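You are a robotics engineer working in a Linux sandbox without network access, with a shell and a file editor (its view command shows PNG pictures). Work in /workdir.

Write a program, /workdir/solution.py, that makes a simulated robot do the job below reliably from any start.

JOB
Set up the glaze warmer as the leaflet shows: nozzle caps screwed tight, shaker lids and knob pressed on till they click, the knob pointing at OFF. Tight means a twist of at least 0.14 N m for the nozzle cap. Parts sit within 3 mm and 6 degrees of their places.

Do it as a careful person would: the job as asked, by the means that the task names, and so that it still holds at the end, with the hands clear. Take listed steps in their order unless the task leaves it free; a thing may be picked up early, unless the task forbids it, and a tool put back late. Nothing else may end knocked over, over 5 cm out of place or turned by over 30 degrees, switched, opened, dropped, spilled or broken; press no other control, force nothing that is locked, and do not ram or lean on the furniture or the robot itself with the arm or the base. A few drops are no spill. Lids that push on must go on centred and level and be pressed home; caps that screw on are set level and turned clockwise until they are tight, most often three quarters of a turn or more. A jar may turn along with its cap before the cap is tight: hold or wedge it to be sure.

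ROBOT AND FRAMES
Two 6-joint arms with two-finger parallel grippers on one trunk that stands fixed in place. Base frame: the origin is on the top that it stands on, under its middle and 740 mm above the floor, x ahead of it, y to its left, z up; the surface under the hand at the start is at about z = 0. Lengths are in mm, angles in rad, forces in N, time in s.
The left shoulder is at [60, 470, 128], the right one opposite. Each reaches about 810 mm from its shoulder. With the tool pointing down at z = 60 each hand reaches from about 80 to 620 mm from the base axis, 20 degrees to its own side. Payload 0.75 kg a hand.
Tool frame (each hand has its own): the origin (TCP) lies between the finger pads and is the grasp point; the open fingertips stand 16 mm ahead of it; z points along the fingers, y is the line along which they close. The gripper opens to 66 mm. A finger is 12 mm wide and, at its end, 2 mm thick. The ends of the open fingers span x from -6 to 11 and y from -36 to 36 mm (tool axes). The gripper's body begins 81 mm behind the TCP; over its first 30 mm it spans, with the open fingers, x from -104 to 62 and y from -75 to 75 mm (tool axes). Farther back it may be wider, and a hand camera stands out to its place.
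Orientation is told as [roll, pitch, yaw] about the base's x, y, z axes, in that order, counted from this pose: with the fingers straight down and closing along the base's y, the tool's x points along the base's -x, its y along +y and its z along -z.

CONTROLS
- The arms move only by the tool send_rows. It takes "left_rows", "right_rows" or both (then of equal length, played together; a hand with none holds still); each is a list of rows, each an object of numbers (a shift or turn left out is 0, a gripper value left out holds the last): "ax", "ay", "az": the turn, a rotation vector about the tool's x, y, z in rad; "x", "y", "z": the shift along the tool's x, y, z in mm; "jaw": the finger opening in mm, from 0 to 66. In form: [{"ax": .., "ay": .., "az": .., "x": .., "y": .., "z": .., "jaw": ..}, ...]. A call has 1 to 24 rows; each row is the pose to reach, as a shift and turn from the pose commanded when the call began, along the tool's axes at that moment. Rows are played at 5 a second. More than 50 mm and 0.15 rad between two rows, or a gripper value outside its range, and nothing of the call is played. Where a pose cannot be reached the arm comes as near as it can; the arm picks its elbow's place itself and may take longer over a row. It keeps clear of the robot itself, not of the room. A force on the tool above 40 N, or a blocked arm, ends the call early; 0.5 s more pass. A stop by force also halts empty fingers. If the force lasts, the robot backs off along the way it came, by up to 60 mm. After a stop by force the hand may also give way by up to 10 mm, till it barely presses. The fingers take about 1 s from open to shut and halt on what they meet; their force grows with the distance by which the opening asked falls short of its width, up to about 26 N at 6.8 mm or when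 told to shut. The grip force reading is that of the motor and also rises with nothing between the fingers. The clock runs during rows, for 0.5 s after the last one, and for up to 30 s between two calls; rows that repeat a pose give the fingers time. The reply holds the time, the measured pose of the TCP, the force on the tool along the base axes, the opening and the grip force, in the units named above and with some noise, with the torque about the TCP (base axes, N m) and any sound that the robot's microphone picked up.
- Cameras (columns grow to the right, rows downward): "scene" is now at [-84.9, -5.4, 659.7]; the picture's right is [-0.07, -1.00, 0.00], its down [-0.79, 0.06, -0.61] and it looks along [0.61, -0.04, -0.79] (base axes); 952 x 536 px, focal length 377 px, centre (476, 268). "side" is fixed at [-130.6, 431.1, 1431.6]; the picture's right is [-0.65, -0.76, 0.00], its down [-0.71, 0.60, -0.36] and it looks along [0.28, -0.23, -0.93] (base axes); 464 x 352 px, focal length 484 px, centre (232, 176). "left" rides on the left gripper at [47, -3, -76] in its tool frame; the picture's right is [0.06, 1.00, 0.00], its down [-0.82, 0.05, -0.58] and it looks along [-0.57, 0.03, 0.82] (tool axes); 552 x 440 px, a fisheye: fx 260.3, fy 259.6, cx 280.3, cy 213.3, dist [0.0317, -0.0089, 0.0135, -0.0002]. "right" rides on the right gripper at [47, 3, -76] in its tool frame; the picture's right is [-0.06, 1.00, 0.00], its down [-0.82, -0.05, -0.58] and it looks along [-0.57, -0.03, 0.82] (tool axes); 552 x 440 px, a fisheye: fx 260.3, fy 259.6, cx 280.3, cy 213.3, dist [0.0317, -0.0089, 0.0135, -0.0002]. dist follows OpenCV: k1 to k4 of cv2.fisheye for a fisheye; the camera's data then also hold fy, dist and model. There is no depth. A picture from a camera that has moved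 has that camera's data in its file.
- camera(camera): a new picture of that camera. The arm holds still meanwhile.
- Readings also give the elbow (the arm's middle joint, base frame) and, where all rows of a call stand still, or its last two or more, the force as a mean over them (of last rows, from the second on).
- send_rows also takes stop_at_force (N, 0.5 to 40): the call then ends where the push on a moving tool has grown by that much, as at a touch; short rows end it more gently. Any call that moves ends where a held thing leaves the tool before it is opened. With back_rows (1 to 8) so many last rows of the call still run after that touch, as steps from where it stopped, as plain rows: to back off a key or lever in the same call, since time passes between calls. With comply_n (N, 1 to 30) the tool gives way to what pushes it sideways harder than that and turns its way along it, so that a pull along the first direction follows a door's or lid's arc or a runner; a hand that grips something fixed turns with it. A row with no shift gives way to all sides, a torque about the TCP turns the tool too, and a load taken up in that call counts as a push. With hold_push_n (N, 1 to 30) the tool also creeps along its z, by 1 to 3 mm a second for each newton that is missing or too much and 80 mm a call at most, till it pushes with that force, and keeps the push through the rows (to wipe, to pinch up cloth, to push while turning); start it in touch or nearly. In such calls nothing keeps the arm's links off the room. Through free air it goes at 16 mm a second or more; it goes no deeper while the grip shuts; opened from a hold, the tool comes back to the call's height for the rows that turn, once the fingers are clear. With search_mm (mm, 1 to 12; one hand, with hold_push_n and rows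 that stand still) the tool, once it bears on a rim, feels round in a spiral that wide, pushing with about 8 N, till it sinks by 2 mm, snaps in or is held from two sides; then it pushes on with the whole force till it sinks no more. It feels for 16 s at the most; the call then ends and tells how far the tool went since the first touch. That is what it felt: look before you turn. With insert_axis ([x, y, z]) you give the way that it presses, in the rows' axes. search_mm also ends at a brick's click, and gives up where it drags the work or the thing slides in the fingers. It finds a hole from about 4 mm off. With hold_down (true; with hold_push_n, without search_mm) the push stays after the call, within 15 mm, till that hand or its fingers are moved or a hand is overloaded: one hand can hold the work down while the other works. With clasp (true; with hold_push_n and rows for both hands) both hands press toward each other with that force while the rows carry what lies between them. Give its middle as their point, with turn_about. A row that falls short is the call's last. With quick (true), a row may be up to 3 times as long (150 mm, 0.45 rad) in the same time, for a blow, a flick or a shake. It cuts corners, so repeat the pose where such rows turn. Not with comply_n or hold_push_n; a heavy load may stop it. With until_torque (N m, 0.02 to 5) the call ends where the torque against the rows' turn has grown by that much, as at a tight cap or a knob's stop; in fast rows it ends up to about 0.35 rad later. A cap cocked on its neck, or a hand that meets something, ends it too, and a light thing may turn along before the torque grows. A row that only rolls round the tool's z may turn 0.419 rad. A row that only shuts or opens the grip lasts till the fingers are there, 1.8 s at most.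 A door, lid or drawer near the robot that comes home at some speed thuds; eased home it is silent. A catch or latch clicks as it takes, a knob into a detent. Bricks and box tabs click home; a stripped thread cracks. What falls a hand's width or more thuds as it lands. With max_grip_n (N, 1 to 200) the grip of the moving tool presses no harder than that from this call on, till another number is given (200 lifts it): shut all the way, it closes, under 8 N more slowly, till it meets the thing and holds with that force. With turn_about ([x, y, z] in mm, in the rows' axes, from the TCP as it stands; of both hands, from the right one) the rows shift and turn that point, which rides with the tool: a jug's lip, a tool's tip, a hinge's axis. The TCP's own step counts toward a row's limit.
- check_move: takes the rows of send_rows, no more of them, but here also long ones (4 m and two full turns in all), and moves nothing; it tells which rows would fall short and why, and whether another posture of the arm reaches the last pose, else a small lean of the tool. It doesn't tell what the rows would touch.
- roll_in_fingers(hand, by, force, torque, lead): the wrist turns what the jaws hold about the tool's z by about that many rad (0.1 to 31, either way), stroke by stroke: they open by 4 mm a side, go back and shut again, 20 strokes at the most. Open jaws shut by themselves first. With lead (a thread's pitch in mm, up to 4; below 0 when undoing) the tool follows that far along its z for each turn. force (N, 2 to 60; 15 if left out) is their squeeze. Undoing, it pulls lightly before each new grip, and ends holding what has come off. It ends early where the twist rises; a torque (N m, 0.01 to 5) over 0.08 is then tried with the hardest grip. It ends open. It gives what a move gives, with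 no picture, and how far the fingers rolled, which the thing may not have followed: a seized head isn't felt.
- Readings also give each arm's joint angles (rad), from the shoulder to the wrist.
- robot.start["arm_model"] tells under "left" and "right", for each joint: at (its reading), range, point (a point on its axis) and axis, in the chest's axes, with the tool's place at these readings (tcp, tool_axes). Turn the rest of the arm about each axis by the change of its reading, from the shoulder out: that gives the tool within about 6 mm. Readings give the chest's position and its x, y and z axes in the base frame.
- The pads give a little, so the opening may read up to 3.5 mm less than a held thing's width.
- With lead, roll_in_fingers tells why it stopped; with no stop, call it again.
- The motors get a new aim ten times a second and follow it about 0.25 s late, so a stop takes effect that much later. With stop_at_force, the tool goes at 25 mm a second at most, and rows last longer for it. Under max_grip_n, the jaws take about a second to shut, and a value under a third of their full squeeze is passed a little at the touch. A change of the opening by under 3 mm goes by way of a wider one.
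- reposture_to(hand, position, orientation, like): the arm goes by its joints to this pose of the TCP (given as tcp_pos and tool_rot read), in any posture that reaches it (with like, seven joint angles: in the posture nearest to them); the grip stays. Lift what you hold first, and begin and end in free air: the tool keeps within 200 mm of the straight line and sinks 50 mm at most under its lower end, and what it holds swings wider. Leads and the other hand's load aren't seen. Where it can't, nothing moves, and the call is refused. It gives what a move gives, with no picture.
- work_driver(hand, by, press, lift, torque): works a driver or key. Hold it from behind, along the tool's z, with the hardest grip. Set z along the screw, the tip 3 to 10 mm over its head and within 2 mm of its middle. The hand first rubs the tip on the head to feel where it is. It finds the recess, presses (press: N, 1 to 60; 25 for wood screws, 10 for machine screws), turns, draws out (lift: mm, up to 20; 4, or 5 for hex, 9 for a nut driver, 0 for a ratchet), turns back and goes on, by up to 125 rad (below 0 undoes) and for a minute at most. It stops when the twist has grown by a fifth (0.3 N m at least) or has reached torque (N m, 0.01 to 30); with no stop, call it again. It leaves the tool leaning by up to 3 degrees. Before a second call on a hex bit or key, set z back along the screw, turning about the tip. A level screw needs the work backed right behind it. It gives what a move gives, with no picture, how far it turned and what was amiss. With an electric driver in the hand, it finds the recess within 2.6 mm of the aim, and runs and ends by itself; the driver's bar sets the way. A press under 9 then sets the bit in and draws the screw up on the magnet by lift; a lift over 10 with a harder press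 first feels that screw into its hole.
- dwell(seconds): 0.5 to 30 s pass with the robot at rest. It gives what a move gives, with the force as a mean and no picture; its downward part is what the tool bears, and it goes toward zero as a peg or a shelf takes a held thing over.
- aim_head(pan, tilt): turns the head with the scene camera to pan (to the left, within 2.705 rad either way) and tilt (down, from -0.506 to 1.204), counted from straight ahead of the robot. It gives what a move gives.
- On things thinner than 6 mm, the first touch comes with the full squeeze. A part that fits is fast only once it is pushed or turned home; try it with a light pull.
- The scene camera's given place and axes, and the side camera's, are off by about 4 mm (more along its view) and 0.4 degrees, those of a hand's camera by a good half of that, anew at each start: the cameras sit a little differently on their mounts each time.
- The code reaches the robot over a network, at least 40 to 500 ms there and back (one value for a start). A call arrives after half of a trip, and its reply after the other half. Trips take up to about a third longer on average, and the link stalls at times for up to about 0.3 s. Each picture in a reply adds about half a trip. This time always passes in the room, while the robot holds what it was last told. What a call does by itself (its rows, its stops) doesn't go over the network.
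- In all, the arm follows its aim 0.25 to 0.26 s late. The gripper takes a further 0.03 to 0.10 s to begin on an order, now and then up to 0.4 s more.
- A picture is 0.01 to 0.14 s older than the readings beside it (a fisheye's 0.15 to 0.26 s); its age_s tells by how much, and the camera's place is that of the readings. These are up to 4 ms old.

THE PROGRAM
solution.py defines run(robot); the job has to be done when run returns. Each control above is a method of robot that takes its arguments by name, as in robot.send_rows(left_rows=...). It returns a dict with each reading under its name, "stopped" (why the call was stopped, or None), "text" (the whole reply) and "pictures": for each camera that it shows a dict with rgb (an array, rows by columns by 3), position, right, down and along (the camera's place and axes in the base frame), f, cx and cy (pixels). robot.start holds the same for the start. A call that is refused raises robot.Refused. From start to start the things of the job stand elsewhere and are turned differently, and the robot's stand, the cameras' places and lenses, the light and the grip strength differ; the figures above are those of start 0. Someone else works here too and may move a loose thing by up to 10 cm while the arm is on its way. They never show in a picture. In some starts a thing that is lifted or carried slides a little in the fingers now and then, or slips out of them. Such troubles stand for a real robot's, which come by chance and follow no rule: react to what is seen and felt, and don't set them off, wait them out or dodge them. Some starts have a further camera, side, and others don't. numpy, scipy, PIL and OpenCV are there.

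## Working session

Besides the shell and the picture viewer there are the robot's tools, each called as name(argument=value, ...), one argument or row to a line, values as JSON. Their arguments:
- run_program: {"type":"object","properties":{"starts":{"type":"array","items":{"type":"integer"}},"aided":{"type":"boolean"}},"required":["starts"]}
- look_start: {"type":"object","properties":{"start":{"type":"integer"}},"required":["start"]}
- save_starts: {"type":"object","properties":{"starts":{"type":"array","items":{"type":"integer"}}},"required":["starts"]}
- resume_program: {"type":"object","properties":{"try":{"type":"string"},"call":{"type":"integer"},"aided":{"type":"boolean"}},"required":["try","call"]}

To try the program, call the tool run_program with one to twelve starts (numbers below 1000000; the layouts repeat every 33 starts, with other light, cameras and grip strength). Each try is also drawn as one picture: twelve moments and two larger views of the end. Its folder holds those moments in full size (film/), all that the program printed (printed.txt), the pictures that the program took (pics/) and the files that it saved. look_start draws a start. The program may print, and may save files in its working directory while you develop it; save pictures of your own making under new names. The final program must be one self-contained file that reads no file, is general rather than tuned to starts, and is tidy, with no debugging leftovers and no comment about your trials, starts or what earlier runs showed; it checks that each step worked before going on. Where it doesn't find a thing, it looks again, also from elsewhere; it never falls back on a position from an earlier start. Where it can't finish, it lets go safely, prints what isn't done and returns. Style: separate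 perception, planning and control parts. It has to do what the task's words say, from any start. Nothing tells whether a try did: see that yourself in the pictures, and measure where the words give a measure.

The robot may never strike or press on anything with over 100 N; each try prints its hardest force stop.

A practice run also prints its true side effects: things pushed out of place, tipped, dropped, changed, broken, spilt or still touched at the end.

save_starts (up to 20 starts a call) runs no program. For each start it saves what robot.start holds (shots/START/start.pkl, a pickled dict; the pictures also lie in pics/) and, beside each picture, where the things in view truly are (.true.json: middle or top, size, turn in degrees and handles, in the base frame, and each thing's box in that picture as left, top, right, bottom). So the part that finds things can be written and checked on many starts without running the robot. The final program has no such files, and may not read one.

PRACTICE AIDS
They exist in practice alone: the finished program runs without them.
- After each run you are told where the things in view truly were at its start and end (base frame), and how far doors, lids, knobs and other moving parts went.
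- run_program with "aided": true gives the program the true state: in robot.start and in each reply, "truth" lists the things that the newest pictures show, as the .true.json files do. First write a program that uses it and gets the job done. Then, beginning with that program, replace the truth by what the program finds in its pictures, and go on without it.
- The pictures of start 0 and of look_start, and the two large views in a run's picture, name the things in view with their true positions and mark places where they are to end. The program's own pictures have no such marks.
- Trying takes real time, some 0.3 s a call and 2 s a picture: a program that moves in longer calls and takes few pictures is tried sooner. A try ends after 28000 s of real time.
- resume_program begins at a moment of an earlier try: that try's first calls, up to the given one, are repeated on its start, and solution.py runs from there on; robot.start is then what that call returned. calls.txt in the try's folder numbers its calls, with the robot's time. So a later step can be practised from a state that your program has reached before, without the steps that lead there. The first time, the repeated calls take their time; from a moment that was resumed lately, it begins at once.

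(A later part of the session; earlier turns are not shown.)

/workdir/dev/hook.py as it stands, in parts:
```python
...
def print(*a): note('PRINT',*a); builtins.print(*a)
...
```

```bash
cd /workdir && grep -E "TURN|TEXT|PRINT" runs/008_start0/notes.txt | cut -c1-140 | awk '!/refused/ || c++<2' | head -80; echo; sed -n '/^54[3-9] /,$p' runs/008_start28/notes.txt | grep -vE " mv | look " | cut -c1-220 | tail -48
```

```text
187 406  TURN None 1.39 lag 9.8 twist 0.08 gap 31.5 15.5
189 411  TURN stopped in row 7 (left hand): the torque grew by the amount asked; the commanded pose is now the measured one 1.81 lag -0.0 tw
192 420  TURN None 3.20 lag 8.4 twist 0.11 gap 31.5 15.7
194 427  TURN None 4.59 lag 10.5 twist 0.07 gap 31.5 15.2
196 434  TURN None 5.68 lag 8.3 twist 0.07 gap 31.5 14.9
204 455  TURN regrip 5.68 lag -1.8 twist -0.01 gap 32.0 14.8
206 461  TURN None 7.08 lag 1.0 twist 0.05 gap 32.0 15.4
208 470  TURN None 8.48 lag 5.1 twist 0.00 gap 32.0 15.0
209 472  TURN rest 8.48 lag 4.4 twist 0.02 gap 32.0 15.3
241 537  TURN None 1.40 lag 6.8 twist 0.05 gap 31.3 15.5
243 543  TURN None 2.80 lag 7.9 twist 0.06 gap 31.3 14.5
245 549  TURN None 4.20 lag 7.1 twist 0.05 gap 31.3 15.0
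247 555  TURN None 5.60 lag 10.9 twist 0.02 gap 31.3 14.7
255 575  TURN regrip 5.60 lag 3.6 twist 0.02 gap 31.9 14.9
257 581  TURN None 7.00 lag 6.0 twist 0.06 gap 31.9 14.7
259 587  TURN None 8.40 lag 8.2 twist 0.08 gap 31.9 14.3
260 588  TURN None 8.54 lag 9.4 twist 0.09 gap 31.9 14.6
261 590  TURN None 8.69 lag 7.3 twist 0.05 gap 31.9 14.4
262 592  TURN None 8.84 lag 11.2 twist 0.07 gap 31.9 14.4
264 596  TURN None 8.98 lag 7.2 twist 0.05 gap 31.9 15.1
265 598  TURN None 9.14 lag 2.9 twist 0.06 gap 31.9 14.8
266 599  TURN None 9.28 lag 10.7 twist 0.05 gap 31.9 15.1
267 601  TURN None 9.43 lag 9.7 twist 0.10 gap 31.9 14.9
268 603  TURN None 9.57 lag 10.3 twist 0.10 gap 31.9 14.6
270 606  TURN None 9.72 lag 11.2 twist 0.08 gap 31.9 14.3
271 608  TURN None 9.87 lag 7.6 twist 0.07 gap 31.9 14.6
272 610  TURN None 10.02 lag 5.6 twist 0.06 gap 31.9 14.7
273 612  TURN None 10.16 lag 10.1 twist 0.10 gap 31.9 15.0
274 614  TURN None 10.31 lag 10.4 twist 0.06 gap 31.9 14.6
276 617  TURN None 10.45 lag 12.0 twist 0.05 gap 31.9 15.0
277 619  TURN None 10.60 lag 6.5 twist 0.06 gap 31.9 14.2
278 621  TURN None 10.75 lag 4.9 twist 0.06 gap 31.9 13.9
279 623  TURN None 10.90 lag 8.8 twist 0.07 gap 31.9 14.2
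280 625  TURN None 11.04 lag 6.2 twist 0.09 gap 31.9 14.3
282 628  TURN None 11.19 lag 6.6 twist 0.08 gap 31.9 14.8
287 644  TURN regrip 11.19 lag -2.5 twist -0.02 gap 32.2 14.8
288 646  TURN None 11.34 lag 7.9 twist 0.04 gap 32.2 15.2
289 648  TURN None 11.49 lag 5.0 twist 0.06 gap 32.2 15.7
290 650  TURN None 11.63 lag 5.9 twist 0.08 gap 32.2 14.9
292 654  TURN None 11.78 lag 6.7 twist 0.05 gap 32.2 15.0
293 656  TURN None 11.93 lag 5.2 twist 0.07 gap 32.2 15.2
294 657  TURN None 12.08 lag 7.2 twist 0.06 gap 32.2 15.3
295 659  TURN None 12.22 lag 7.2 twist 0.10 gap 32.2 14.9
296 661  TURN None 12.37 lag 6.7 twist 0.16 gap 32.2 15.2
298 664  TURN None 12.51 lag 13.8 twist 0.14 gap 31.6 14.1
299 667  TURN None 12.64 lag 21.1 twist 0.21 gap 31.4 14.9
301 670  TURN None 12.77 lag 23.0 twist 0.31 gap 31.4 14.8
303 673  TURN None 12.90 lag 26.4 twist 0.38 gap 31.3 14.9
305 676  TURN None 13.03 lag 23.2 twist 0.33 gap 31.8 15.9
307 679  TURN None 13.17 lag 9.8 twist 0.15 gap 31.7 16.1
309 682  TURN None 13.31 lag 17.1 twist 0.23 gap 31.1 14.5
310 684  TURN rest 13.31 lag 15.2 twist 0.18 gap 31.1 14.0
353 786  TURN None 1.39 lag 8.7 twist 0.07 gap 31.7 15.1
355 791  TURN None 2.79 lag 7.3 twist 0.07 gap 31.7 15.0
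357 797  TURN None 4.18 lag 5.9 twist 0.04 gap 31.7 15.3
359 806  TURN None 5.57 lag 7.9 twist 0.07 gap 31.7 14.6
365 824  TURN regrip 5.57 lag -5.7 twist -0.02 gap 31.2 15.1
367 829  TURN None 6.96 lag 8.5 twist 0.07 gap 31.2 15.4
369 837  TURN None 8.36 lag 4.9 twist 0.05 gap 31.2 15.0
371 844  TURN None 9.75 lag 4.8 twist 0.07 gap 31.2 15.3
373 849  TURN None 11.14 lag 8.5 twist 0.06 gap 31.2 15.0
380 868  TURN regrip 11.14 lag -5.1 twist -0.00 gap 32.0 15.1
382 876  TURN None 12.52 lag 16.1 twist 0.22 gap 32.0 14.8
384 884  TURN None 13.91 lag 9.8 twist 0.12 gap 32.0 13.1
385 886  TURN rest 13.91 lag 9.9 twist 0.15 gap 32.0 13.2
398 915 TEXT send_rows right hand out of reach, approached as far as the arm can: row 12 (row 12: the arm would meet the robot's body; short
399 916 TEXT send_rows right hand out of reach, approached as far as the arm can: row 1 (row 1: the arm would meet the robot's body; short b
400 916 PRINT refused: row 1 steps farther than a row can; nothing moved
400 916 PRINT refused: row 1 steps farther than a row can; nothing moved
400 916 PRINT Not done: red shaker, yellow shaker, blue shaker, lid of the red shaker, lid of the yellow shaker, lid of the blue shaker, hea
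400 916 PRINT real 2041 waiting 1761 calls 400 pics 135 clock 916.0

548 1037 PLAN heat knob right [109.9 -72.1  25.8] cost 20.0 lean 42 0 [ 114.6 -241.1   41.8]
548 1037  route right gap 22.2 top 70
551 1041    load 0.40 [ 0.2 -0.3 -0.1 -0.2  0.1  0.0] 0.68 [-0.2 11.8 -0.1 -6.5 -0.1  3.1]
551 1041    pic 183 heat knob true [-216.0 -163.0   33.0] tilt 1 yaw 0.0 est-true [-3.2  8.5  6.9] tilt 125.4
551 1041   steer [ 12.4 -41.5 -36.5   5.3  -3.6 -16.6]
552 1045 TEXT send_rows right hand out of reach, approached as far as the arm can: row 14 (row 14: the arm would meet the robot's body; short by 1.0 mm and 0.07 rad)
553 1046 TEXT send_rows right hand out of reach, approached as far as the arm can: row 2 (row 2: the arm would meet the robot's body; short by 2.0 mm and 0.087 rad)
558 1052    MISSED heat knob refound [109.5 -96.9  10.6]
558 1052    pic 184 heat knob true [-215.0 -175.0   11.0] tilt 0 yaw -21.0 est-true [-0.3  1.1 -0.4] tilt 0.0
558 1052 PLAN heat knob left final cost 0.9 lean 0 0 [109.5 -96.9  10.6]
558 1052  route right gap 25.0 top 369
559 1057  route left gap 25.0 top 375
562 1063    pic 185 heat knob true [-215.0 -175.0   11.0] tilt 0 yaw -21.0 est-true [ 0.2  1.7 -0.3] tilt 0.1
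564 1066    pic 186 heat knob true [-215.0 -175.0   11.0] tilt 0 yaw -21.0 est-true [ 0.3  1.6 -0.1] tilt 0.1
564 1066   steer [-0.3  0.2  0.7  1.0 -0.5  0.4]
565 1067  gap 12.3 12.4
565 1067  route left gap 23.5 top 102
567 1071    load 0.74 [-0.5  0.2 -0.3  0.0  0.4 -1.3] 0.74 [-0.8  0.2 -0.5  0.2  0.4 -1.7]
567 1071    pic 187 heat knob true [-45.0 -94.0  92.0] tilt 0 yaw -89.0 est-true [-1.1  0.3 -1.0] tilt 1.2
567 1071   steer [  0.7   1.0  -0.6   0.6   1.8 -19.4]
569 1073    load 0.76 [-0.2  0.6 -0.2  0.4  0.2 -1.7] 0.73 [-0.1  0.2 -0.5  0.8  0.1 -3.3]
569 1073    pic 188 heat knob true [-44.0 -92.0  72.0] tilt 2 yaw -90.0 est-true [-0.1  0.7 -0.2] tilt 0.6
569 1073   steer [-0.5  0.4  0.3 -1.3 -0.8 -0.2]
570 1075   steer [ 0.2 -0.1  0.0  0.0 -0.5  1.0]
571 1077   steer [ 0.1  0.4  0.1 -0.0  0.0  1.1]
571 1077   aimed [ 0.1  0.4  0.1 -0.0  0.0  1.1]
573 1078    load 0.76 [ 0.1  0.5 -0.2  0.4  0.1 -1.8] 0.77 [ 0.0  0.5 -0.5  0.6  0.1 -2.5]
573 1078    pic 189 heat knob true [-45.0 -93.0  65.0] tilt 1 yaw -90.0 est-true [ 0.3  0.5 -0.2] tilt 0.3
573 1078  PECK heat knob 0 -1.9 -1.7
574 1080   steer [ 0.3  0.1  1.1 -0.8  0.8 -4.2]
576 1081    load 0.67 [-0.1  0.6 -0.1  0.3  0.3 -1.5] 0.67 [-0.2  0.5 -0.4  0.6  0.2 -2.5]
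576 1081    pic 190 heat knob true [-47.0 -94.0  74.0] tilt 2 yaw -89.0 est-true [ 0.3  0.8 -0.8] tilt 0.4
576 1081   steer [ 0.4  0.2  0.1  1.0  0.9 -1.6]
577 1084   steer [-0.0  0.2  0.1  0.3 -0.3  0.3]
578 1085   steer [ 0.2 -0.2  0.1 -0.1  0.3 -0.9]
578 1085   aimed [ 0.2 -0.2  0.1 -0.1  0.3 -0.9]
580 1086    load 0.74 [ 0.1  0.4 -0.3  0.5 -0.0 -2.4] 0.74 [ 0.0  0.2 -0.5  0.7 -0.1 -3.1]
580 1086    pic 191 heat knob true [-45.0 -93.0  60.0] tilt 2 yaw -89.0 est-true [0.3 1.2 1.0] tilt 0.8
580 1086  PECK heat knob 1 -5.9 -5.4
581 1088 TEXT send_rows heard: snap
581 1088  press 10 1 0.4 [-0.9, 5.2, 16.2]
582 1089 TEXT send_rows heard: pop
585 1092    pic 192 heat knob true [-45.0 -93.0  58.0] tilt 0 yaw -91.0 est-true [-0.3  1.2 -0.7] tilt 0.9
585 1092  confirm 0.75 0.75 [-0.5 -0.8  0.4  0.2  0.1  0.8] [-0.6 -1.9  0.3  0.6  0.1  1.8]
585 1092 SEATED heat knob
585 1092  route left gap 25.0 top 374
587 1100 PRINT The glaze warmer is set up.
587 1100 PRINT real 2391 waiting 2119 calls 587 pics 192 clock 1099.8
```

```bash
cd /workdir && cat > dev/capyaw.py <<'E'
import pickle,sys,numpy as np
log,_=pickle.load(open(f'runs/{sys.argv[1]}/log.pkl','rb'))
a,b=map(int,sys.argv[2:4])
for n,(name,k,r) in enumerate(log):
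    if a<=n<=b and name=='camera' and r.get('truth'):
        tcp=np.array(r['left_tcp_pos'])
        caps=[t for t in r['truth'] if 'cap' in t['name']]; c=min(caps,key=lambda t:np.linalg.norm(np.array(t['centre'])-tcp))
        bs=[t for t in r['truth'] if 'bottle' in t['name']]; bo=min(bs,key=lambda t:np.linalg.norm(np.array(t['centre'][:2])-c['centre'][:2]))
        print(n,'wrist %.0f'%np.degrees(r['left_joint angles'][-1]),'cap',c['centre'],c['yaw'],c['tilt'],'|',bo['name'][:5],bo['centre'],bo['yaw'],bo['tilt'],'tq',r['left_torque'][2])
print(c)
E
python3 dev/capyaw.py 008_start28 295 325; python3 dev/capyaw.py 008_start28 378 392;  python3 dev/capyaw.py 008_start0 285 316; python3 dev/capyaw.py 008_start0 378 392; cat src/b_models.py | sed -n 1,233p | grep -n -iE "bottle|cap|knob|lid" | head -40
```

```text
36:    solids: list
48:        corners = np.vstack([solid.corners for solid in self.solids])
52:        edges = np.vstack([solid.points for solid in self.solids])
86:def bottle(name, colour):
90:    return Kind(f"{name} bottle", [lathe(profile, steps=5)], colour,
104:BOTTLES = [bottle("chocolate", BROWN), bottle("strawberry", PINK), bottle("pandan", GREEN)]
107:CAP_GRIP = (0, 0, 9), 32.6
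108:CAP = Kind(
109:    "nozzle cap",
113:    rests=((0, 0), (90, 0), (117, 0)), grips=grips(*CAP_GRIP, (0,), LEANS + (7,)), squat=True)
115:LID = Kind(
116:    "shaker lid",
120:# The lid's top has one hole in the middle and two rings of holes round it.
121:LID_TOP, HOLE_PITCH = 16.0, 6.0
130:KNOB = Kind(
131:    "heat knob",
150:     *[Solid([[(-5.4, y + 15, 80.3), (-5.4, y - 15, 80.3), (-5.4, y - 15, 87.5), (-5.4, y + 15, 87.5)]], kind.colour)
151:       for y, kind in zip((75, 15, -45), BOTTLES)],
174:FINGER_SOLIDS = [hull(points, BLACK, 6) for points in FINGER]Traceback (most recent call last):
  File "/workdir/dev/capyaw.py", line 6, in <module>
    tcp=np.array(r['left_tcp_pos'])
                 ~^^^^^^^^^^^^^^^^
KeyError: 'left_tcp_pos'
Traceback (most recent call last):
  File "/workdir/dev/capyaw.py", line 6, in <module>
    tcp=np.array(r['left_tcp_pos'])
                 ~^^^^^^^^^^^^^^^^
KeyError: 'left_tcp_pos'
Traceback (most recent call last):
  File "/workdir/dev/capyaw.py", line 6, in <module>
    tcp=np.array(r['left_tcp_pos'])
                 ~^^^^^^^^^^^^^^^^
KeyError: 'left_tcp_pos'
Traceback (most recent call last):
  File "/workdir/dev/capyaw.py", line 6, in <module>
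    tcp=np.array(r['left_tcp_pos'])
                 ~^^^^^^^^^^^^^^^^
KeyError: 'left_tcp_pos'
```

```bash
cd /workdir && cat > dev/capyaw.py <<'E'
import pickle,sys,numpy as np
log,_=pickle.load(open(f'runs/{sys.argv[1]}/log.pkl','rb'))
a,b=map(int,sys.argv[2:4])
for n,(name,k,r) in enumerate(log):
    if 'left_tcp_pos' in r: m=r
    if a<=n<=b and name=='camera' and r.get('truth'):
        tcp=np.array(m['left_tcp_pos'])
        caps=[t for t in r['truth'] if 'cap' in t['name']]; c=min(caps,key=lambda t:np.linalg.norm(np.array(t['centre'])-tcp))
        bs=[t for t in r['truth'] if 'bottle' in t['name']]; bo=min(bs,key=lambda t:np.linalg.norm(np.array(t['centre'][:2])-c['centre'][:2]))
        print(n,'wrist %.0f'%np.degrees(m['left_joint angles'][-1]),'cap',c['centre'],c['yaw'],c['tilt'],'|',bo['name'][:5],bo['centre'],bo['yaw'],bo['tilt'],'tq',m['left_torque'][2],m['left_force'])
if len(sys.argv)>4: print(c)
E
python3 dev/capyaw.py 008_start28 295 325 x; python3 dev/capyaw.py 008_start28 378 392;  python3 dev/capyaw.py 008_start0 285 316; python3 dev/capyaw.py 008_start0 378 392; sed -n 28,175p src/b_models.py
```

```text
302 wrist 133 cap [369.0, 94.0, 166.0] 31.0 0 | straw [369.0, 94.0, 97.0] -93.0 0 tq 0.1 [14.8, -19.3, 6.9]
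308 wrist 91 cap [370.0, 94.0, 166.0] -11.0 1 | straw [369.0, 94.0, 98.0] -94.0 1 tq 0.21 [12.9, -17.2, 3.8]
310 wrist 83 cap [370.0, 93.0, 166.0] -16.0 1 | straw [369.0, 94.0, 97.0] -94.0 1 tq 0.28 [14.0, -19.8, 5.8]
312 wrist 76 cap [369.0, 94.0, 165.0] -23.0 1 | straw [369.0, 94.0, 97.0] -94.0 1 tq 0.38 [13.0, -18.0, 6.0]
314 wrist 68 cap [369.0, 93.0, 165.0] -29.0 0 | straw [369.0, 94.0, 97.0] -94.0 1 tq 0.42 [11.6, -16.9, 5.2]
316 wrist 62 cap [369.0, 94.0, 165.0] -30.0 0 | straw [368.0, 94.0, 97.0] -94.0 0 tq 0.67 [12.8, -18.4, 5.8]
319 wrist 55 cap [368.0, 94.0, 165.0] -30.0 0 | straw [368.0, 94.0, 97.0] -94.0 0 tq 0.46 [11.9, -15.9, 2.6]
322 wrist 53 cap [368.0, 94.0, 165.0] -29.0 0 | straw [368.0, 94.0, 97.0] -94.0 0 tq -0.02 [-12.8, 17.5, -9.8]
325 wrist -0 cap [369.0, 153.0, 167.0] 158.0 0 | choco [369.0, 153.0, 97.0] -92.0 0 tq -0.02 [7.4, 0.2, 7.3]
{'name': 'nozzle cap', 'centre': [369.0, 153.0, 167.0], 'size': [33.0, 33.0, 42.0], 'yaw': 158.0, 'tilt': 0, 'foot_top_z': [146.0, 188.0]}
381 wrist 160 cap [366.0, 34.0, 167.0] 40.0 0 | panda [366.0, 34.0, 98.0] 87.0 0 tq -0.02 [-4.9, 8.5, -5.7]
383 wrist 81 cap [367.0, 33.0, 165.0] -39.0 1 | panda [367.0, 33.0, 97.0] 86.0 1 tq 0.29 [13.6, -19.0, 3.9]
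386 wrist 3 cap [367.0, 33.0, 165.0] -47.0 1 | panda [367.0, 33.0, 97.0] 86.0 1 tq 0.31 [15.2, -23.0, 7.1]
389 wrist 1 cap [367.0, 34.0, 165.0] -47.0 0 | panda [367.0, 34.0, 97.0] 86.0 0 tq -0.03 [13.8, -19.9, 5.7]
391 wrist 10 cap [367.0, 34.0, 165.0] -47.0 0 | panda [367.0, 34.0, 97.0] 86.0 0 tq 0.02 [4.9, -28.0, 3.0]
286 wrist 159 cap [317.0, 45.0, 166.0] 13.0 0 | straw [317.0, 45.0, 97.0] 87.0 0 tq -0.01 [10.9, -15.4, 1.2]
291 wrist 133 cap [317.0, 46.0, 166.0] -12.0 0 | straw [317.0, 46.0, 97.0] 87.0 0 tq 0.08 [4.1, -9.1, 12.3]
297 wrist 91 cap [318.0, 44.0, 166.0] -53.0 1 | straw [318.0, 44.0, 97.0] 86.0 1 tq 0.16 [-3.4, 4.1, 2.9]
300 wrist 75 cap [318.0, 45.0, 165.0] -58.0 0 | straw [318.0, 45.0, 97.0] 86.0 0 tq 0.21 [1.7, -5.1, 8.7]
302 wrist 68 cap [318.0, 45.0, 165.0] -64.0 0 | straw [318.0, 45.0, 97.0] 86.0 0 tq 0.31 [-0.1, -0.3, 6.1]
304 wrist 60 cap [318.0, 45.0, 165.0] -70.0 0 | straw [318.0, 45.0, 97.0] 86.0 0 tq 0.38 [-2.5, 4.3, 2.6]
306 wrist 53 cap [317.0, 45.0, 165.0] -70.0 0 | straw [317.0, 45.0, 97.0] 86.0 0 tq 0.33 [-6.3, 10.8, -3.2]
308 wrist 45 cap [317.0, 45.0, 165.0] -70.0 0 | straw [317.0, 45.0, 97.0] 86.0 0 tq 0.15 [-10.0, 18.6, -7.3]
311 wrist 37 cap [317.0, 45.0, 165.0] -70.0 0 | straw [317.0, 45.0, 97.0] 86.0 0 tq 0.18 [-4.6, 9.9, -1.6]
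314 wrist 36 cap [317.0, 45.0, 165.0] -70.0 0 | straw [317.0, 45.0, 97.0] 86.0 0 tq -0.03 [-13.2, 21.3, -10.4]
378 wrist -1 cap [318.0, 105.0, 167.0] 92.0 0 | choco [318.0, 105.0, 97.0] -1.0 0 tq -0.01 [0.7, -0.2, 0.4]
381 wrist -1 cap [318.0, 105.0, 167.0] 92.0 0 | choco [318.0, 105.0, 97.0] -1.0 0 tq -0.01 [0.8, 1.1, -0.1]
383 wrist -1 cap [318.0, 105.0, 167.0] 92.0 0 | choco [318.0, 105.0, 97.0] -1.0 0 tq 0.03 [0.6, -0.1, 0.4]
386 wrist -1 cap [318.0, 105.0, 167.0] 92.0 0 | choco [318.0, 105.0, 97.0] -1.0 0 tq -0.02 [0.3, 0.2, 0.2]
389 wrist -1 cap [318.0, 105.0, 167.0] 92.0 0 | choco [318.0, 105.0, 97.0] -1.0 0 tq -0.03 [0.1, 0.1, -0.5]
392 wrist -1 cap [318.0, 105.0, 167.0] 92.0 0 | choco [318.0, 105.0, 97.0] -1.0 0 tq 0.01 [0.9, 0.5, -0.1]
    return [Grip(grip.pose, grip.width, grip.cost + penalty * (grip.pose[2, :3] @ TOWARD_CAMERA > np.cos(blind)))
            for grip in choices]


@dataclass(eq=False)
class Kind:
    """A sort of thing.  Its frame has the origin under its middle and z up as it is mounted."""
    name: str
    solids: list
    colour: int
    bounds: list                    # rounded boxes that enclose it: x0, x1, y0, y1, z0, z1, corner radius
    folds: int = 1                  # how many turns about z leave it as it is; ROUND for all
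    rests: tuple = ((0, 0),)        # how it can lie on a level top: tilt and spin in degrees
    grips: list = field(default_factory=list)
    squat: bool = False             # whether it falls back onto its foot when let go at a slant

    def __post_init__(self):
        self.bounds = np.array(self.bounds, float)
        self.rests = [turn(Y * tilt * DEG) @ turn(Z * spin * DEG) for tilt, spin in self.rests]
        self.spins = np.array([pose(turn(Z * 2 * np.pi * k / self.folds)) for k in range(self.folds)])
        corners = np.vstack([solid.corners for solid in self.solids])
        self.centre = (corners.min(0) + corners.max(0)) / 2
        self.radius = length(corners - self.centre).max()
        self.shell = corners[ConvexHull(corners).vertices]
        edges = np.vstack([solid.points for solid in self.solids])
        self.outside = np.r_[farthest_apart(self.shell, 32), farthest_apart(edges, 72)]


def nearest_spin(kind, place, like):
    """Among the poses that leave a thing just as `place` does, the one nearest to `like`."""
    relative = place[:3, :3].T @ like[:3, :3]
    spin = np.arctan2(relative[1, 0] - relative[0, 1], relative[0, 0] + relative[1, 1])
    return place @ pose(about(2, spin if kind.folds == ROUND else spin - wrapped(spin, 2 * np.pi / kind.folds)))


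ROUND = 24
LEANS = (0, 15, 30, 45, 60, 75, 90, 110, 130)

INSERT = Kind(
    "water insert",
    [lathe([(0, 0, PAN), (4, 0, PAN, 107.5, 34), *arc(3, 59.6, 1, 0, 180, PAN, 107.5, 34), (0, 4, PAN, 107.5, 34),
            (0, 4, PAN)], steps=2, pitch=4.1),
     *[lathe([(1.5, 59.6, PAN, 15.9, 0), *arc(0, 84.5, 1.5, 0, 90, PAN, 15.9, 0)], (0, y, 0), 2) for y in (-36.2, 36.2)]],
    PAN, [(-111.5, 111.5, -38, 38, 0, 52, 0), (-111.5, 111.5, 35.5, 38, 0, 61, 0), (-111.5, 111.5, -38, -35.5, 0, 61, 0),
          (-111.5, -109, -38, 38, 0, 61, 0), (109, 111.5, -38, 38, 0, 61, 0), (-17.5, 17.5, 34.5, 38, 0, 86, 0),
          (-17.5, 17.5, -38, -34.5, 0, 86, 0)], folds=2,
    grips=grips((0, 36.2, 72), 4, (0, 180), (0, 12, 24)))

WELLS = (-74.8, -15, 44.9)
PLATE = Kind(
    "well plate",
    [blocks([(1, -107.4, 107.4, -33.2, 33.2, 0, 3.8), (0, 85.7, 91.7, -3, 3, 0, 3.8)]
            + [(0, x - 21.7, x + 21.7, -21.7, 21.7, 0, 3.8) for x in WELLS]
            + [(1, x - 2.5, x + 2.5, -17.5, 17.5, 0, 22) for x in (-45, 15)], BLACK, 4.1)],
    BLACK, [(-108, 108, -34, 34, 0, 4, 0), (-48, -42, -18, 18, 0, 22, 0), (12, 18, -18, 18, 0, 22, 0)],
    grips=grips((15, 0, 14), 5, (90, 270), (0, 12, 24)) + grips((-45, 0, 14), 5, (90, 270), (0, 12, 24), 2))


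def bottle(name, colour):
    profile = [(0, 0, colour), (9.6, 0, colour, 11.4, 11.4), (9.6, 83.5, WHITE, 11.4, 11.4), (9.6, 92, WHITE, 11.4, 11.4),
               (11, 99, WHITE, 8.2, 8.2), (15, 103, WHITE), (15.8, 106, WHITE), (11.9, 106, WHITE),
               *arc(10.6, 116.7, 1.3, 0, 180, WHITE), (9.3, 114.6, colour), (0, 114.6, colour)]
    return Kind(f"{name} bottle", [lathe(profile, steps=5)], colour,
                [(-21, 21, -21, 21, 0, 102, 9), (-13, 13, -13, 13, 0, 118, 13)], folds=4, rests=((0, 0), (90, 0)),
                grips=side_on(grips((0, 0, 84), 42, (0,), LEANS[:3]) + grips((0, 0, 68), 42, (0,), LEANS[2:]), 2)
                + grips((0, 0, 42), 42, (0,), LEANS[4:]) + grips((0, 0, 25), 42, (0,), LEANS[4:], 4)
                + grips((0, 0, 11), 42, (0,), LEANS[6:], 8))


def shaker(name, colour):
    profile = [(0, 0, colour), (19.95, 0, colour), (19.95, 44.5, WHITE), (19.95, 51.7, WHITE), (17.9, 51.7, WHITE),
               *arc(16.9, 59, 1, 0, 180, WHITE), (15.9, 54, colour), (0, 54, colour)]
    return Kind(f"{name} shaker", [lathe(profile)], colour, [(-20, 20, -20, 20, 0, 60, 20)], folds=ROUND,
                rests=((0, 0), (90, 0)), grips=side_on(grips((0, 0, 36), 40, (0,), LEANS), 2))


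BOTTLES = [bottle("chocolate", BROWN), bottle("strawberry", PINK), bottle("pandan", GREEN)]
SHAKERS = [shaker("red", RED), shaker("yellow", YELLOW), shaker("blue", BLUE)]

CAP_GRIP = (0, 0, 9), 32.6
CAP = Kind(
    "nozzle cap",
    [lathe([(r, z, WHITE) for r, z in
            ((0, 14), (13.5, 14), (13.5, 0), (16.2, 0), (15.9, 15.8), (6, 16.1), (2, 42), (0, 42))])],
    WHITE, [(-16.5, 16.5, -16.5, 16.5, 0, 17, 16.5), (-5, 5, -5, 5, 0, 42, 5)], folds=ROUND,
    rests=((0, 0), (90, 0), (117, 0)), grips=grips(*CAP_GRIP, (0,), LEANS + (7,)), squat=True)

LID = Kind(
    "shaker lid",
    [lathe([(r, z, STEEL) for r, z in ((0, 0), (21.5, 0), (21.5, 13.1), (16.5, 16), (0, 16))], steps=8)],
    STEEL, [(-21.5, 21.5, -21.5, 21.5, 0, 16, 21.5)], folds=ROUND,
    grips=grips((0, 0, 8), 43, (0,), LEANS[:4]), squat=True)
# The lid's top has one hole in the middle and two rings of holes round it.
LID_TOP, HOLE_PITCH = 16.0, 6.0

THERMOMETER = Kind(
    "thermometer",
    [lathe([(r, z, STEEL) for r, z in
            ((0, 0), (1.2, 0), (2.4, 12), (2.4, 42), (7, 42), (7, 66.5), (16.2, 66.5), (16.2, 77), (0, 77))], steps=6)],
    STEEL, [(-16.5, 16.5, -16.5, 16.5, 66, 77, 16.5), (-7, 7, -7, 7, 42, 66, 7), (-3, 3, -3, 3, 0, 42, 3)],
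    folds=ROUND, rests=((77.3, 0),), grips=side_on(grips((0, 0, 71.5), 33, (0,), LEANS + (38,)), 6, 35 * DEG))

KNOB = Kind(
    "heat knob",
    [lathe([(0, 0, BLACK), (16, 0, BLACK), (16, 5.2, BLACK), (0, 5.2, BLACK)]),
     hull([(x, y, z) for x, y in ((-15.2, -6), (-15.2, 6), (9.2, -6), (9.2, 6), (18.4, 0)) for z in (5.2, 21)], BLACK),
     patch(1.5, 16, -1.7, 1.7, 21.2, WHITE)],
    BLACK, [(-16, 16, -16, 16, 0, 6, 16), (-15, 19, -6.5, 6.5, 0, 21, 3)], rests=((0, 0), (121, 90), (121, -90)),
    grips=grips((0, 0, 14), 12.4, (0, 180), LEANS[:6])
    + grips((0.5, 0, 6), 33.5, (55, 72, 90, 108, 125, -55, -72, -90, -108, -125), LEANS[4:] + (150,), 2),
    squat=True)

BOARD_TOP, DECK_TOP, WARMER_TOP = 12.0, 44.0, 92.0
RINGS = [(-53.2, y, DECK_TOP) for y in (98.2, 38.2, -21.8)]
SHAFT = (-44.1, -92, DECK_TOP)

WARMER = Kind(
    "warmer",
    [blocks([(1, -89.6, 89.6, -134, 134, BOARD_TOP, DECK_TOP), (1, -5.2, 89.6, -134, 134, BOARD_TOP, WARMER_TOP - 0.3),
             (0, 3.2, 81, -113.4, 113.4, 34, WARMER_TOP - 0.3)], CREAM, 4),
     *[lathe([(24.6, 0, kind.colour), (24.6, 11, kind.colour), (20.7, 11, kind.colour), (20.7, 0, kind.colour)], place)
       for place, kind in zip(RINGS, SHAKERS)],
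     *[Solid([[(-5.4, y + 15, 80.3), (-5.4, y - 15, 80.3), (-5.4, y - 15, 87.5), (-5.4, y + 15, 87.5)]], kind.colour)
       for y, kind in zip((75, 15, -45), BOTTLES)],
     patch(-85.9, -9.5, -126.5, -57, DECK_TOP + 0.3, BLACK),
     lathe([(7.9, 0, STEEL), (7.9, 1.6, STEEL), (2.4, 1.6, STEEL), (2.4, 12.2, STEEL), (0, 12.2, STEEL)], SHAFT, 4),
     lathe([(10, 0, WOOD, 144.7, 409.6), (10, BOARD_TOP, WOOD, 144.7, 409.6), (0, BOARD_TOP, WOOD)], (50, 0, 0), 3, 7.3),
     lathe([(12, BOARD_TOP, WOOD), (12, 58, WOOD), (3.5, 58, BLACK), (0, 58, BLACK)], (170, -330, 0), 5)],
    CREAM, [(-105, 205, -420, 420, 0, BOARD_TOP, 10), (20, 70, 190, 380, 0, 20, 0), (-90, 90, -135, 135, 0, DECK_TOP, 0),
            (-6, 90, -135, 135, 0, WARMER_TOP, 0), (158, 182, -342, -318, 0, 58, 12), (-47, -41, -95, -89, 0, 56, 3),
            *[(x - 24.5, x + 24.5, y - 24.5, y + 24.5, 0, z + 11, 24.5) for x, y, z in RINGS]])
GROUND_BOXES = 4

LEAFLET = Kind(
    "leaflet", [hull([(x, y, z) for y in (-211, 211) for x, z in ((0, 0), (0, 304), (2, 0), (2, 304))], UNKNOWN, 6.1)],
    UNKNOWN, [(0, 160, -212, 212, 0, 305, 0)])
LEAFLET_POSE = pose(turn(Y * 0.5), (219, 0, 0))

# The table top, the wall to the left of the warmer and the wall behind it, in the warmer's frame.
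TABLE_TOP = patch(-700, 420, -1200, 625, 0, TABLE, 500)
ROOM_BOUNDS = np.array([(-2e3, 2e3, -2e3, 2e3, -500, 0, 0), (-2e3, 2e3, 625, 2e3, 0, 2e3, 0), (420, 2e3, -2e3, 2e3, 0, 2e3, 0)])

# The finger on the tool's +y side, with y counted from its pad, as two convex pieces.
FINGER = [np.array([(8.6, 0, 16.5), (-1.2, 0, 16.5), (8.6, 2.2, 16.5), (-1.2, 2.2, 16.5),
                    (-27.5, 7.3, -55), (-21, 23, -55), (19, 23.3, -34), (19, 5, -34)]),
          np.array([(x, y, z) for y in (6, 25.5) for x, z in ((20, -36), (28, -47), (29, -55), (21, -82), (-17, -82), (-17, -55))])]
FINGER_SOLIDS = [hull(points, BLACK, 6) for points in FINGER]
# Pieces of a finger's silhouette in its hand's camera, each with the finger on its right.
```

```bash
cd /workdir && grep -vE " mv | look |found|steer|route" runs/008_start6/notes.txt | cut -c1-190 | head -100
```

```text
24 42 PLAN water insert left final cost 0.1 lean 1 0 [499.2 457.0  54.1]
26 75    pic 10 water insert true [174.0 371.0  55.0] tilt 0 yaw -96.0 est-true [-4.9  1.0 -0.7] tilt 0.5
28 78    pic 11 water insert true [174.0 371.0  55.0] tilt 0 yaw -96.0 est-true [-4.7  1.8 -0.4] tilt 0.4
31 83  gap 3.6 4.0
34 90    load 0.81 [ 0.4 -0.3 -0.2 -0.2  0.2  1.5] 0.81 [ 0.4 -0.4 -0.2 -0.3  0.3  1.6]
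34 90    pic 12 water insert true [ 40.0  -2.0 152.0] tilt 1 yaw 91.0 est-true [ 1.1 -0.5 -1.8] tilt 1.1
36 93    load 0.76 [ 0.7 -0.2 -0.1 -0.2 -0.1  1.2] 0.77 [ 0.7 -0.2 -0.1 -0.3  0.0  1.4]
36 93    pic 13 water insert true [ 38.0   0.0 148.0] tilt 8 yaw 90.0 est-true [ 0.8 -0.9 -1.0] tilt 8.3
39 99   aimed [ 0.0 -0.1  0.0  0.2 -0.2  0.6]
41 101    load 0.84 [ 1.2  3.9 -0.3  5.0 -0.9 -1.4] 0.87 [ 0.7  5.5 -0.4  7.1 -0.2  0.3]
41 101    pic 14 water insert true [ 41.0   8.0 124.0] tilt 6 yaw 90.0 est-true [ 1.2 -1.8  0.4] tilt 4.3
41 101  PECK water insert 0 -19.0 -1.9
44 106    load 0.76 [ 0.5  4.5 -0.2  5.7  0.1  0.3] 0.78 [ 0.6  5.3 -0.3  6.6  0.1  0.6]
44 106    pic 15 water insert true [ 39.0   0.0 146.0] tilt 9 yaw 91.0 est-true [-0.2 -0.9 -1.1] tilt 8.9
47 112   aimed [ 0.3  0.3  0.2 -0.1  1.2 -3.1]
49 114    load 0.76 [ 0.3  7.4  0.2  8.8  0.3 -1.3] 0.88 [ 0.1 10.4 -0.0 12.7  0.5 -1.3]
49 114    pic 16 water insert true [ 40.0   0.0 125.0] tilt 5 yaw 90.0 est-true [ 2.2 -0.3 -0.3] tilt 4.9
49 114 PRINT the water insert has slid in the fingers
49 114 PLAN water insert left final cost 0.4 lean 6 10 [367.8  84.2 124.7]
51 117    load 0.84 [ 0.2 -0.4 -0.2 -0.2  0.3  0.9] 0.84 [ 0.1 -0.3 -0.1 -0.2  0.4  1.0]
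51 117    pic 17 water insert true [ 38.0   2.0 153.0] tilt 1 yaw 91.0 est-true [ 2.4 -0.9 -1.4] tilt 0.5
53 120    load 0.79 [ 0.5 -0.2 -0.3  0.0  0.0  0.7] 0.79 [ 0.5 -0.3 -0.3 -0.1  0.0  0.8]
53 120    pic 18 water insert true [ 37.0   0.0 153.0] tilt 8 yaw 90.0 est-true [ 0.3 -0.5 -0.7] tilt 8.5
56 125   aimed [-0.2 -0.1  0.3  0.3  0.9  1.3]
58 128    load 0.88 [ 0.3 -1.4 -0.4 -1.5  0.2  0.5] 0.89 [ 0.3 -1.4 -0.4 -1.4  0.2  0.5]
58 128    pic 19 water insert true [ 41.0   1.0 123.0] tilt 1 yaw 90.0 est-true [ 1.1 -0.2 -1.0] tilt 1.3
58 128  PECK water insert 0 -15.5 -10.4
61 131    load 0.85 [ 0.7 -1.6 -0.3 -1.5 -0.5  0.8] 0.85 [ 0.7 -1.5 -0.5 -1.4 -0.4  0.8]
61 131    pic 20 water insert true [43.0  0.0 77.0] tilt 0 yaw 90.0 est-true [ 0.0 -0.2 -0.7] tilt 0.7
64 135    pic 21 water insert true [43.0  0.0 77.0] tilt 0 yaw 90.0 est-true [-0.5  0.6  0.3] tilt 0.3
64 135  confirm 0.88 0.89 [ 0.0  0.3 -0.0  0.2  0.6  0.3] [-0.3  0.1 -0.1  0.5  0.0 -0.3]
64 135 SEATED water insert
64 135 PLAN well plate left final cost 3.0 lean 0 0 [365.4 370.8  30.8]
66 140    pic 22 well plate true [ 45.0 285.0  31.0] tilt 0 yaw -90.0 est-true [ 0.3 -1.2  0.4] tilt 0.4
68 142    pic 23 well plate true [ 45.0 285.0  31.0] tilt 0 yaw -90.0 est-true [ 0.9 -0.6  0.7] tilt 0.3
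69 144  gap 4.9 5.0
71 148    load 0.85 [-0.4 -0.1 -0.0 -0.6  0.1 -1.2] 0.85 [-0.4 -0.1 -0.0 -0.6  0.0 -1.3]
71 148    pic 24 well plate true [ 42.0   0.0 152.0] tilt 1 yaw -89.0 est-true [-0.5 -0.3  0.7] tilt 1.2
73 151    load 0.85 [-0.3  0.1 -0.1 -0.6  0.0 -1.2] 0.86 [-0.3  0.1 -0.1 -0.5  0.0 -1.2]
73 151    pic 25 well plate true [ 44.0   1.0 141.0] tilt 12 yaw -90.0 est-true [-0.5  0.3  0.3] tilt 12.2
76 157   aimed [-0.1  0.0 -0.1  0.5  0.5  0.5]
78 160    load 0.85 [-0.3  0.1 -0.0 -0.6 -0.0 -1.2] 0.85 [-0.3  0.1 -0.0 -0.6 -0.0 -1.2]
78 160    pic 26 well plate true [ 41.0   1.0 120.0] tilt 0 yaw -90.0 est-true [-0.5 -0.3  0.2] tilt 0.2
78 160  PECK well plate 0 -11.5 -10.7
80 162    load 0.84 [-0.1 -0.0 -0.2 -0.6  0.1 -1.1] 0.84 [-0.1 -0.1 -0.2 -0.6  0.1 -1.1]
80 162    pic 27 well plate true [ 42.0  -2.0 121.0] tilt 7 yaw -92.0 est-true [-0.7 -0.0  0.1] tilt 8.0
80 162   aimed [ 0.3  0.3 -0.1  0.1  0.3 -0.3]
82 166    load 0.83 [-0.3  0.1  0.2 -0.5  0.0 -1.3] 0.83 [-0.3  0.3  0.2 -0.5  0.0 -1.3]
82 166    pic 28 well plate true [41.0  2.0 97.0] tilt 0 yaw -90.0 est-true [-0.3 -0.3  1.1] tilt 0.4
82 166  PECK well plate 0 -8.4 -7.1
84 168    load 0.79 [-0.5  0.7  0.1 -0.4  0.0 -1.3] 0.81 [-0.5  0.6  0.2 -0.4 -0.0 -1.4]
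84 168    pic 29 well plate true [42.0  1.0 97.0] tilt 0 yaw -90.0 est-true [-0.9  0.2  0.5] tilt 0.3
87 172    pic 30 well plate true [42.0  1.0 97.0] tilt 0 yaw -90.0 est-true [-0.9  0.2  0.6] tilt 0.2
87 172  confirm 0.81 0.80 [ 0.2 -0.1  0.3 -1.6  0.7  0.3] [ 0.1  0.2  0.1 -1.9  0.7  0.6]
87 172 SEATED well plate
87 172 PLAN thermometer right final cost 5.2 lean 15 60 [ 553.9 -232.4   15.8]
90 181    pic 31 thermometer true [ 226.0 -315.0   16.0] tilt 67 yaw -154.0 est-true [ 0.4 -0.7  0.0] tilt 67.7
93 185    MISSED heat knob lost [ 523.6 -161.8   22.5]
93 185    MISSED nozzle cap lost [ 426.9 -120.4   33.1]
93 185    MISSED shaker lid lost [ 352.8 -130.5   20.0]
93 185    pic 32 thermometer true [ 226.0 -315.0   16.0] tilt 67 yaw -154.0 est-true [-1.8  2.0  0.6] tilt 67.9
96 194  gap 12.1 33.0
98 197 PRINT the fingers missed the thermometer
98 197 PLAN thermometer right final cost 3.4 lean 32 38 [ 550.9 -227.9   16.6]
100 200    pic 33 thermometer true [ 224.0 -292.0   16.0] tilt 67 yaw -164.0 est-true [ 0.5 -0.4 -0.8] tilt 67.7
100 200 PRINT the thermometer isn't where it was
100 200 PLAN thermometer right final cost 4.5 lean 26 45 [ 551.1 -207.3   15.2]
103 211    pic 34 thermometer true [ 224.0 -292.0   16.0] tilt 67 yaw -164.0 est-true [ 0.6  1.2 -1.2] tilt 67.7
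105 213    pic 35 thermometer true [ 224.0 -292.0   16.0] tilt 67 yaw -164.0 est-true [ 0.1  0.1 -1.2] tilt 67.3
106 215  gap 31.1 33.0
109 223    load 0.81 [ 0.3 -0.4 -0.0 -0.4 -0.3  0.2] 0.81 [ 0.3 -0.3 -0.0 -0.4 -0.3  0.2]
109 223    pic 36 thermometer true [ 54.0 -91.0 140.0] tilt 3 yaw 36.0 est-true [-0.1  0.9  0.3] tilt 2.6
111 226    load 0.79 [ 0.2 -0.2 -0.0 -0.2 -0.2 -0.2] 0.80 [ 0.3 -0.0  0.1  0.0 -0.2 -0.4]
111 226    pic 37 thermometer true [ 45.0 -90.0 135.0] tilt 0 yaw 36.0 est-true [-0.7  0.4  0.6] tilt 0.2
114 231   aimed [ 0.0 -0.0  0.2 -0.9  1.3  0.6]
116 232    load 0.75 [-0.1  0.0  0.0 -0.0 -0.0 -0.2] 0.76 [-0.2  0.0  0.0  0.0  0.1 -0.4]
116 232    pic 38 thermometer true [ 44.0 -89.0 122.0] tilt 0 yaw 36.0 est-true [0.1 0.9 0.4] tilt 0.4
116 232  PECK thermometer 0 -6.7 -6.7
119 236    load 0.74 [ 0.1  0.5 -0.0  0.2 -0.1 -0.3] 0.81 [-0.5 14.7  0.1 11.2  0.2 -6.1]
119 236    pic 39 thermometer true [ 45.0 -88.0  89.0] tilt 1 yaw 36.0 est-true [-1.9 -0.0 -5.0] tilt 14.1
119 236 PRINT the thermometer has slid in the fingers
119 236 PLAN thermometer right final cost 3.5 lean 45 60 [368.9  -3.5  84.0]
121 241    load 0.29 [-1.2 -2.2  0.2 -1.0  1.6  2.4] 0.85 [ -0.5 -81.3   0.6 -94.8  -0.8  27.5]
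121 241    MISSED pandan bottle lost [177.2 165.3  59.0]
121 241    pic 40 thermometer true [ 31.0 -85.0 193.0] tilt 67 yaw 166.0 est-true [-16.5  14.7  -2.0] tilt 81.0
121 241 PRINT the thermometer has slid in the fingers
121 241 PLAN thermometer right final cost 0.6 lean 59 22 [340.4  14.1 191.0]
123 249    load 0.75 [ 0.7 -0.7  0.1  1.0 -2.0 -1.6] 0.81 [-1.0 -5.8 -0.4 -4.2  0.0 -5.3]
123 249    pic 41 thermometer true [ 56.0 -96.0 166.0] tilt 14 yaw 179.0 est-true [-8.4  7.5 -8.8] tilt 1.7
125 251    load 0.79 [ 0.1  0.1  0.0  1.4 -0.8  0.9] 0.75 [ 1.3 -3.4 -0.0 -2.0 -2.6 -3.0]
125 251    pic 42 thermometer true [ 52.0 -96.0 143.0] tilt 16 yaw 179.0 est-true [ -7.6   6.8 -10.4] tilt 1.1
128 257   aimed [-0.3 -0.2 -0.1  0.2 -1.3  0.9]
130 258    load 0.73 [ 0.2  0.1  0.0  1.4 -0.9  0.8] 0.76 [-0.7 -3.0 -0.0 -1.0 -0.3 -3.2]
130 258    pic 43 thermometer true [ 53.0 -93.0 131.0] tilt 14 yaw 179.0 est-true [ -7.7   7.3 -10.2] tilt 0.4
130 258  PECK thermometer 0 -7.5 -7.5
133 262    load 0.73 [ 0.2  0.0  0.0  1.3 -0.9  0.7] 0.72 [ 2.4 -3.5 -0.1 -1.7 -4.1 -3.4]
133 262    pic 44 thermometer true [ 54.0 -94.0  95.0] tilt 14 yaw 179.0 est-true [-7.2  7.7 -9.4] tilt 0.3
136 266    pic 45 thermometer true [ 66.0 -67.0  48.0] tilt 78 yaw -13.0 est-true [-19.5 -18.3  37.7] tilt 0.7
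136 266  confirm 0.44 0.50 [-0.1 -0.7  0.6 -2.1  0.3 -0.0] [ 1.8 -2.0  0.0 -3.4 -1.5 15.9]
136 266 SEATED thermometer
```

```bash
cd /workdir && cat dev/view.py | head -40; grep -E "^(39|40|41|45|46|47|48|49) " runs/008_start6/notes.txt | cut -c1-220; grep -E "^(88|89|9[0-8]) " runs/008_start6/notes.txt | cut -c1-240; python3 dev/view.py 008_6 90,93,116,119,121,125 - 1 d
```

```text
"""python3 dev/view.py run call[,call..] [crop x0,y0,x1,y1] [scale] [raw]"""
import sys; sys.path.insert(0,'/workdir/dev')
from lib import *
import functools
@functools.cache
def load_run(run):
    d,=glob.glob(f'/workdir/runs/{run.split("_")[0]}_start{run.split("_")[1]}'); log,sn=pickle.load(open(d+'/log.pkl','rb'))
    files=sorted(f for f in glob.glob(d+'/pics/*.png') if '/000_' not in f)
    return d,log,{s['n']:s for s in sn},files
def snap(run,n):
    d,log,sn,files=load_run(run); s=sn[n]; data=dict(log[n][2]['pictures'][s['cam']]); data['rgb']=cv2.imread(files[s['npic']-1])[...,::-1].copy()
    p=Picture(data); p.pose=s['pose']; p.doubt=s['doubt']
    kinds=(INSERT, PLATE, *BOTTLES, *SHAKERS, KNOB, THERMOMETER, *[CAP, LID] * 3)
    parts=[Thing(k,q[0]) for k,q in zip(kinds,s['parts'])]
    for t,q in zip(parts,s['parts']): t.known,t.seated=q[1:3]
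    return p,s,parts,Thing(WARMER,s['warmer'])
if __name__=='__main__':
    a=sys.argv; crop=[int(x) for x in a[3].split(',')] if len(a)>3 and a[3]!='-' else [0,0,552,440]; sc=float(a[4]) if len(a)>4 else 1; mode=a[5] if len(a)>5 else 'd'
    ims=[]
    for n in a[2].split(','):
        run=a[1]
        if ':' in n: run,n=n.split(':')
        p,s,parts,w=snap(run,int(n))
        for m in mode:
            im=draw(p,[w]+[t for t in parts if t.known] if m=='d' else [],sc); im=im[int(crop[1]*sc):int(crop[3]*sc),int(crop[0]*sc):int(crop[2]*sc)].copy(); cv2.putText(im,n,(4,16),0,.55,(0,255,255),2); ims.append(im)
    k=max(1,min(len(ims),1700//ims[0].shape[1])); ims+=[ims[0]*0]*(-len(ims)%k)
    cv2.imwrite('/workdir/v/a.png',np.vstack([np.hstack(ims[i:i+k]) for i in range(0,len(ims),k)]))
39 99   mv l 5 dq [-4.0  0.9  0.2  0.5 -0.7 -7.3] miss [-1.0 -0.9  3.1  1.9 -2.1 -1.7] lead [ -2.7 -12.0  -0.7  -2.3  -4.5   2.6] F7
39 99   aimed [ 0.0 -0.1  0.0  0.2 -0.2  0.6]
40 101   mv l 9 dq [-52.6 103.4 -83.9  90.8  94.4 -65.0] miss [ 1.9 -9.3  8.2 -5.6 -3.0  2.4] lead [  1.2  -4.3 -18.2  -1.6   5.4  -0.6] F20
41 101    load 0.84 [ 1.2  3.9 -0.3  5.0 -0.9 -1.4] 0.87 [ 0.7  5.5 -0.4  7.1 -0.2  0.3]
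41 101    look l [ 0.2  0.4 -0.2  2.2  0.3  0.1] sd [0.1 0.0 0.1 0.2 0.2 0.1] warm0.86 pand0.91 shak0.76 shaknan
41 101    pic 14 water insert true [ 41.0   8.0 124.0] tilt 6 yaw 90.0 est-true [ 1.2 -1.8  0.4] tilt 4.3
41 101  PECK water insert 0 -19.0 -1.9
45 108   mv l 5 dq [-10.0 -10.1  -4.4  22.5   2.3  -9.6] miss [ 0.5 -4.7  9.1  0.6 -4.2  3.1] lead [ -4.0 -14.9  -8.7  -0.5  -2.9  -0.1] F7
45 108   steer [ 0.0 -0.1 -0.1  1.1 -1.1  0.7]
46 110   mv l 5 dq [-0.5  4.7 -9.1 -0.6  4.2 -3.1] miss [-2.2 -4.1 -7.3  1.9  6.4 -0.3] lead [ -1.7 -12.6   4.4  -2.3 -11.2   1.3] F6
46 110   steer [ 0.3  0.1 -0.1 -0.7 -0.0 -4.2]
47 112   mv l 4 dq [ 2.2  4.1  7.3 -1.9 -6.4  0.3] miss [ 1.9 -3.8 -3.4 -1.5  0.5 -1.7] lead [ -4.5 -10.4   3.4   0.0  -7.3   2.8] F2
47 112   aimed [ 0.3  0.3  0.2 -0.1  1.2 -3.1]
48 114   mv l 10 dq [-51.6  98.6 -61.1  93.4  76.1 -59.6] miss [ 4.5 -7.0 -3.8  1.4 -7.5 -5.0] lead [-2.0 -5.9 -5.4 -6.7  8.8  7.1] F12
49 114    load 0.76 [ 0.3  7.4  0.2  8.8  0.3 -1.3] 0.88 [ 0.1 10.4 -0.0 12.7  0.5 -1.3]
49 114    look l [ 0.1  0.5  0.1  1.8  0.1 -0.6] sd [0.1 0.1 0.1 0.2 0.3 0.2] warm0.81 pand0.99 shaknan shaknan
49 114    pic 16 water insert true [ 40.0   0.0 125.0] tilt 5 yaw 90.0 est-true [ 2.2 -0.3 -0.3] tilt 4.9
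49 114 PRINT the water insert has slid in the fingers
49 114 PLAN water insert left final cost 0.4 lean 6 10 [367.8  84.2 124.7]
49 114  route left gap -19.6 top 202
88 176   mv l 15 dq [ -885.7 -1005.6   583.5   -61.3    99.3  -971.7] miss [-4.1 -0.2 -3.5  0.4  3.4 -8.7] lead [  2.2 -18.7  -1.6  -4.0   2.9   1.0] F13
88 176  route right gap 25.0 top 367
89 181   mv r 22 dq [  615.3  1454.4 -1185.3  -218.8   156.6 -1939.8] miss [ -2.2  25.6 -50.5   0.9  25.2  -7.7] lead [  3.3 -36.2  33.6  -2.7 -21.8   4.2] F19
90 181    look r [ -1.2   3.7  -0.5  -2.0  -5.3 -12.3] sd [0.1 0.1 0.0 0.1 0.2 0.2] warm0.81 ther0.85 heat0.89 nozz0.82 nozz0.92 nozz0.86 shak0.97 shak0.98
90 181    pic 31 thermometer true [ 226.0 -315.0   16.0] tilt 67 yaw -154.0 est-true [ 0.4 -0.7  0.0] tilt 67.7
92 185   mv r 6 dq [  -3.6 -206.1  577.3  -13.8 -438.8   77.7] miss [-0.4 -1.0 -3.7 -0.0 -7.5  1.9] lead [ -1.3 -50.0   3.2  -2.6   0.3   5.7] F30
93 185    look r [ 0.4  1.4  0.8 13.8  9.2 -6.1] sd [0.1 0.1 0.1 0.2 0.3 0.4] warm0.51 ther0.38 heat0.23 nozz0.08 nozz0.25 shaknan shak0.22 red 0.34
93 185    look r [-0.1  1.4  1.1 13.1 10.4 -7.3] sd [0.1 0.1 0.1 0.2 0.3 0.5] warm0.52 ther0.39 shaknan red 0.29
93 185    look r [-0.4  1.3  1.3 12.8 11.1 -7.6] sd [0.1 0.1 0.1 0.2 0.3 0.5] warm0.52 ther0.39 shaknan
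93 185    MISSED heat knob lost [ 523.6 -161.8   22.5]
93 185    MISSED nozzle cap lost [ 426.9 -120.4   33.1]
93 185    MISSED shaker lid lost [ 352.8 -130.5   20.0]
93 185    pic 32 thermometer true [ 226.0 -315.0   16.0] tilt 67 yaw -154.0 est-true [-1.8  2.0  0.6] tilt 67.9
93 185   steer [ -0.5  -0.7  -2.1 -14.7  -8.0   5.3]
94 191   mv r 6 dq [  6.3 -90.3 155.2  -7.9 -59.6  61.0] miss [  5.2   0.9  -1.2  -0.3 -10.2   1.6] lead [-7.3 -9.4  2.2 -2.3  6.5  4.1] F12
94 191   steer [-0.4  0.5 -0.3 -0.6 -3.8  0.3]
95 192   mv r 4 dq [-5.2 -0.9  1.2  0.3 10.2 -1.6] miss [ 3.1 -0.5 -3.2  6.1 -2.2 -3.1] lead [-7.2 -8.6  4.8 -8.4  1.4  7.5] F11
96 194  gap 12.1 33.0
98 197   mv r 6 dq [  19.0  108.2 -376.9    3.6  271.6  -56.7] miss [ -1.6  10.3 -19.4  -1.6  14.3   2.6] lead [  2.6 -19.5   4.7  -3.2  -6.3  -2.6] F12
98 197 PRINT the fingers missed the thermometer
98 197 PLAN thermometer right final cost 3.4 lean 32 38 [ 550.9 -227.9   16.6]
98 197  route right gap 25.0 top 103
```

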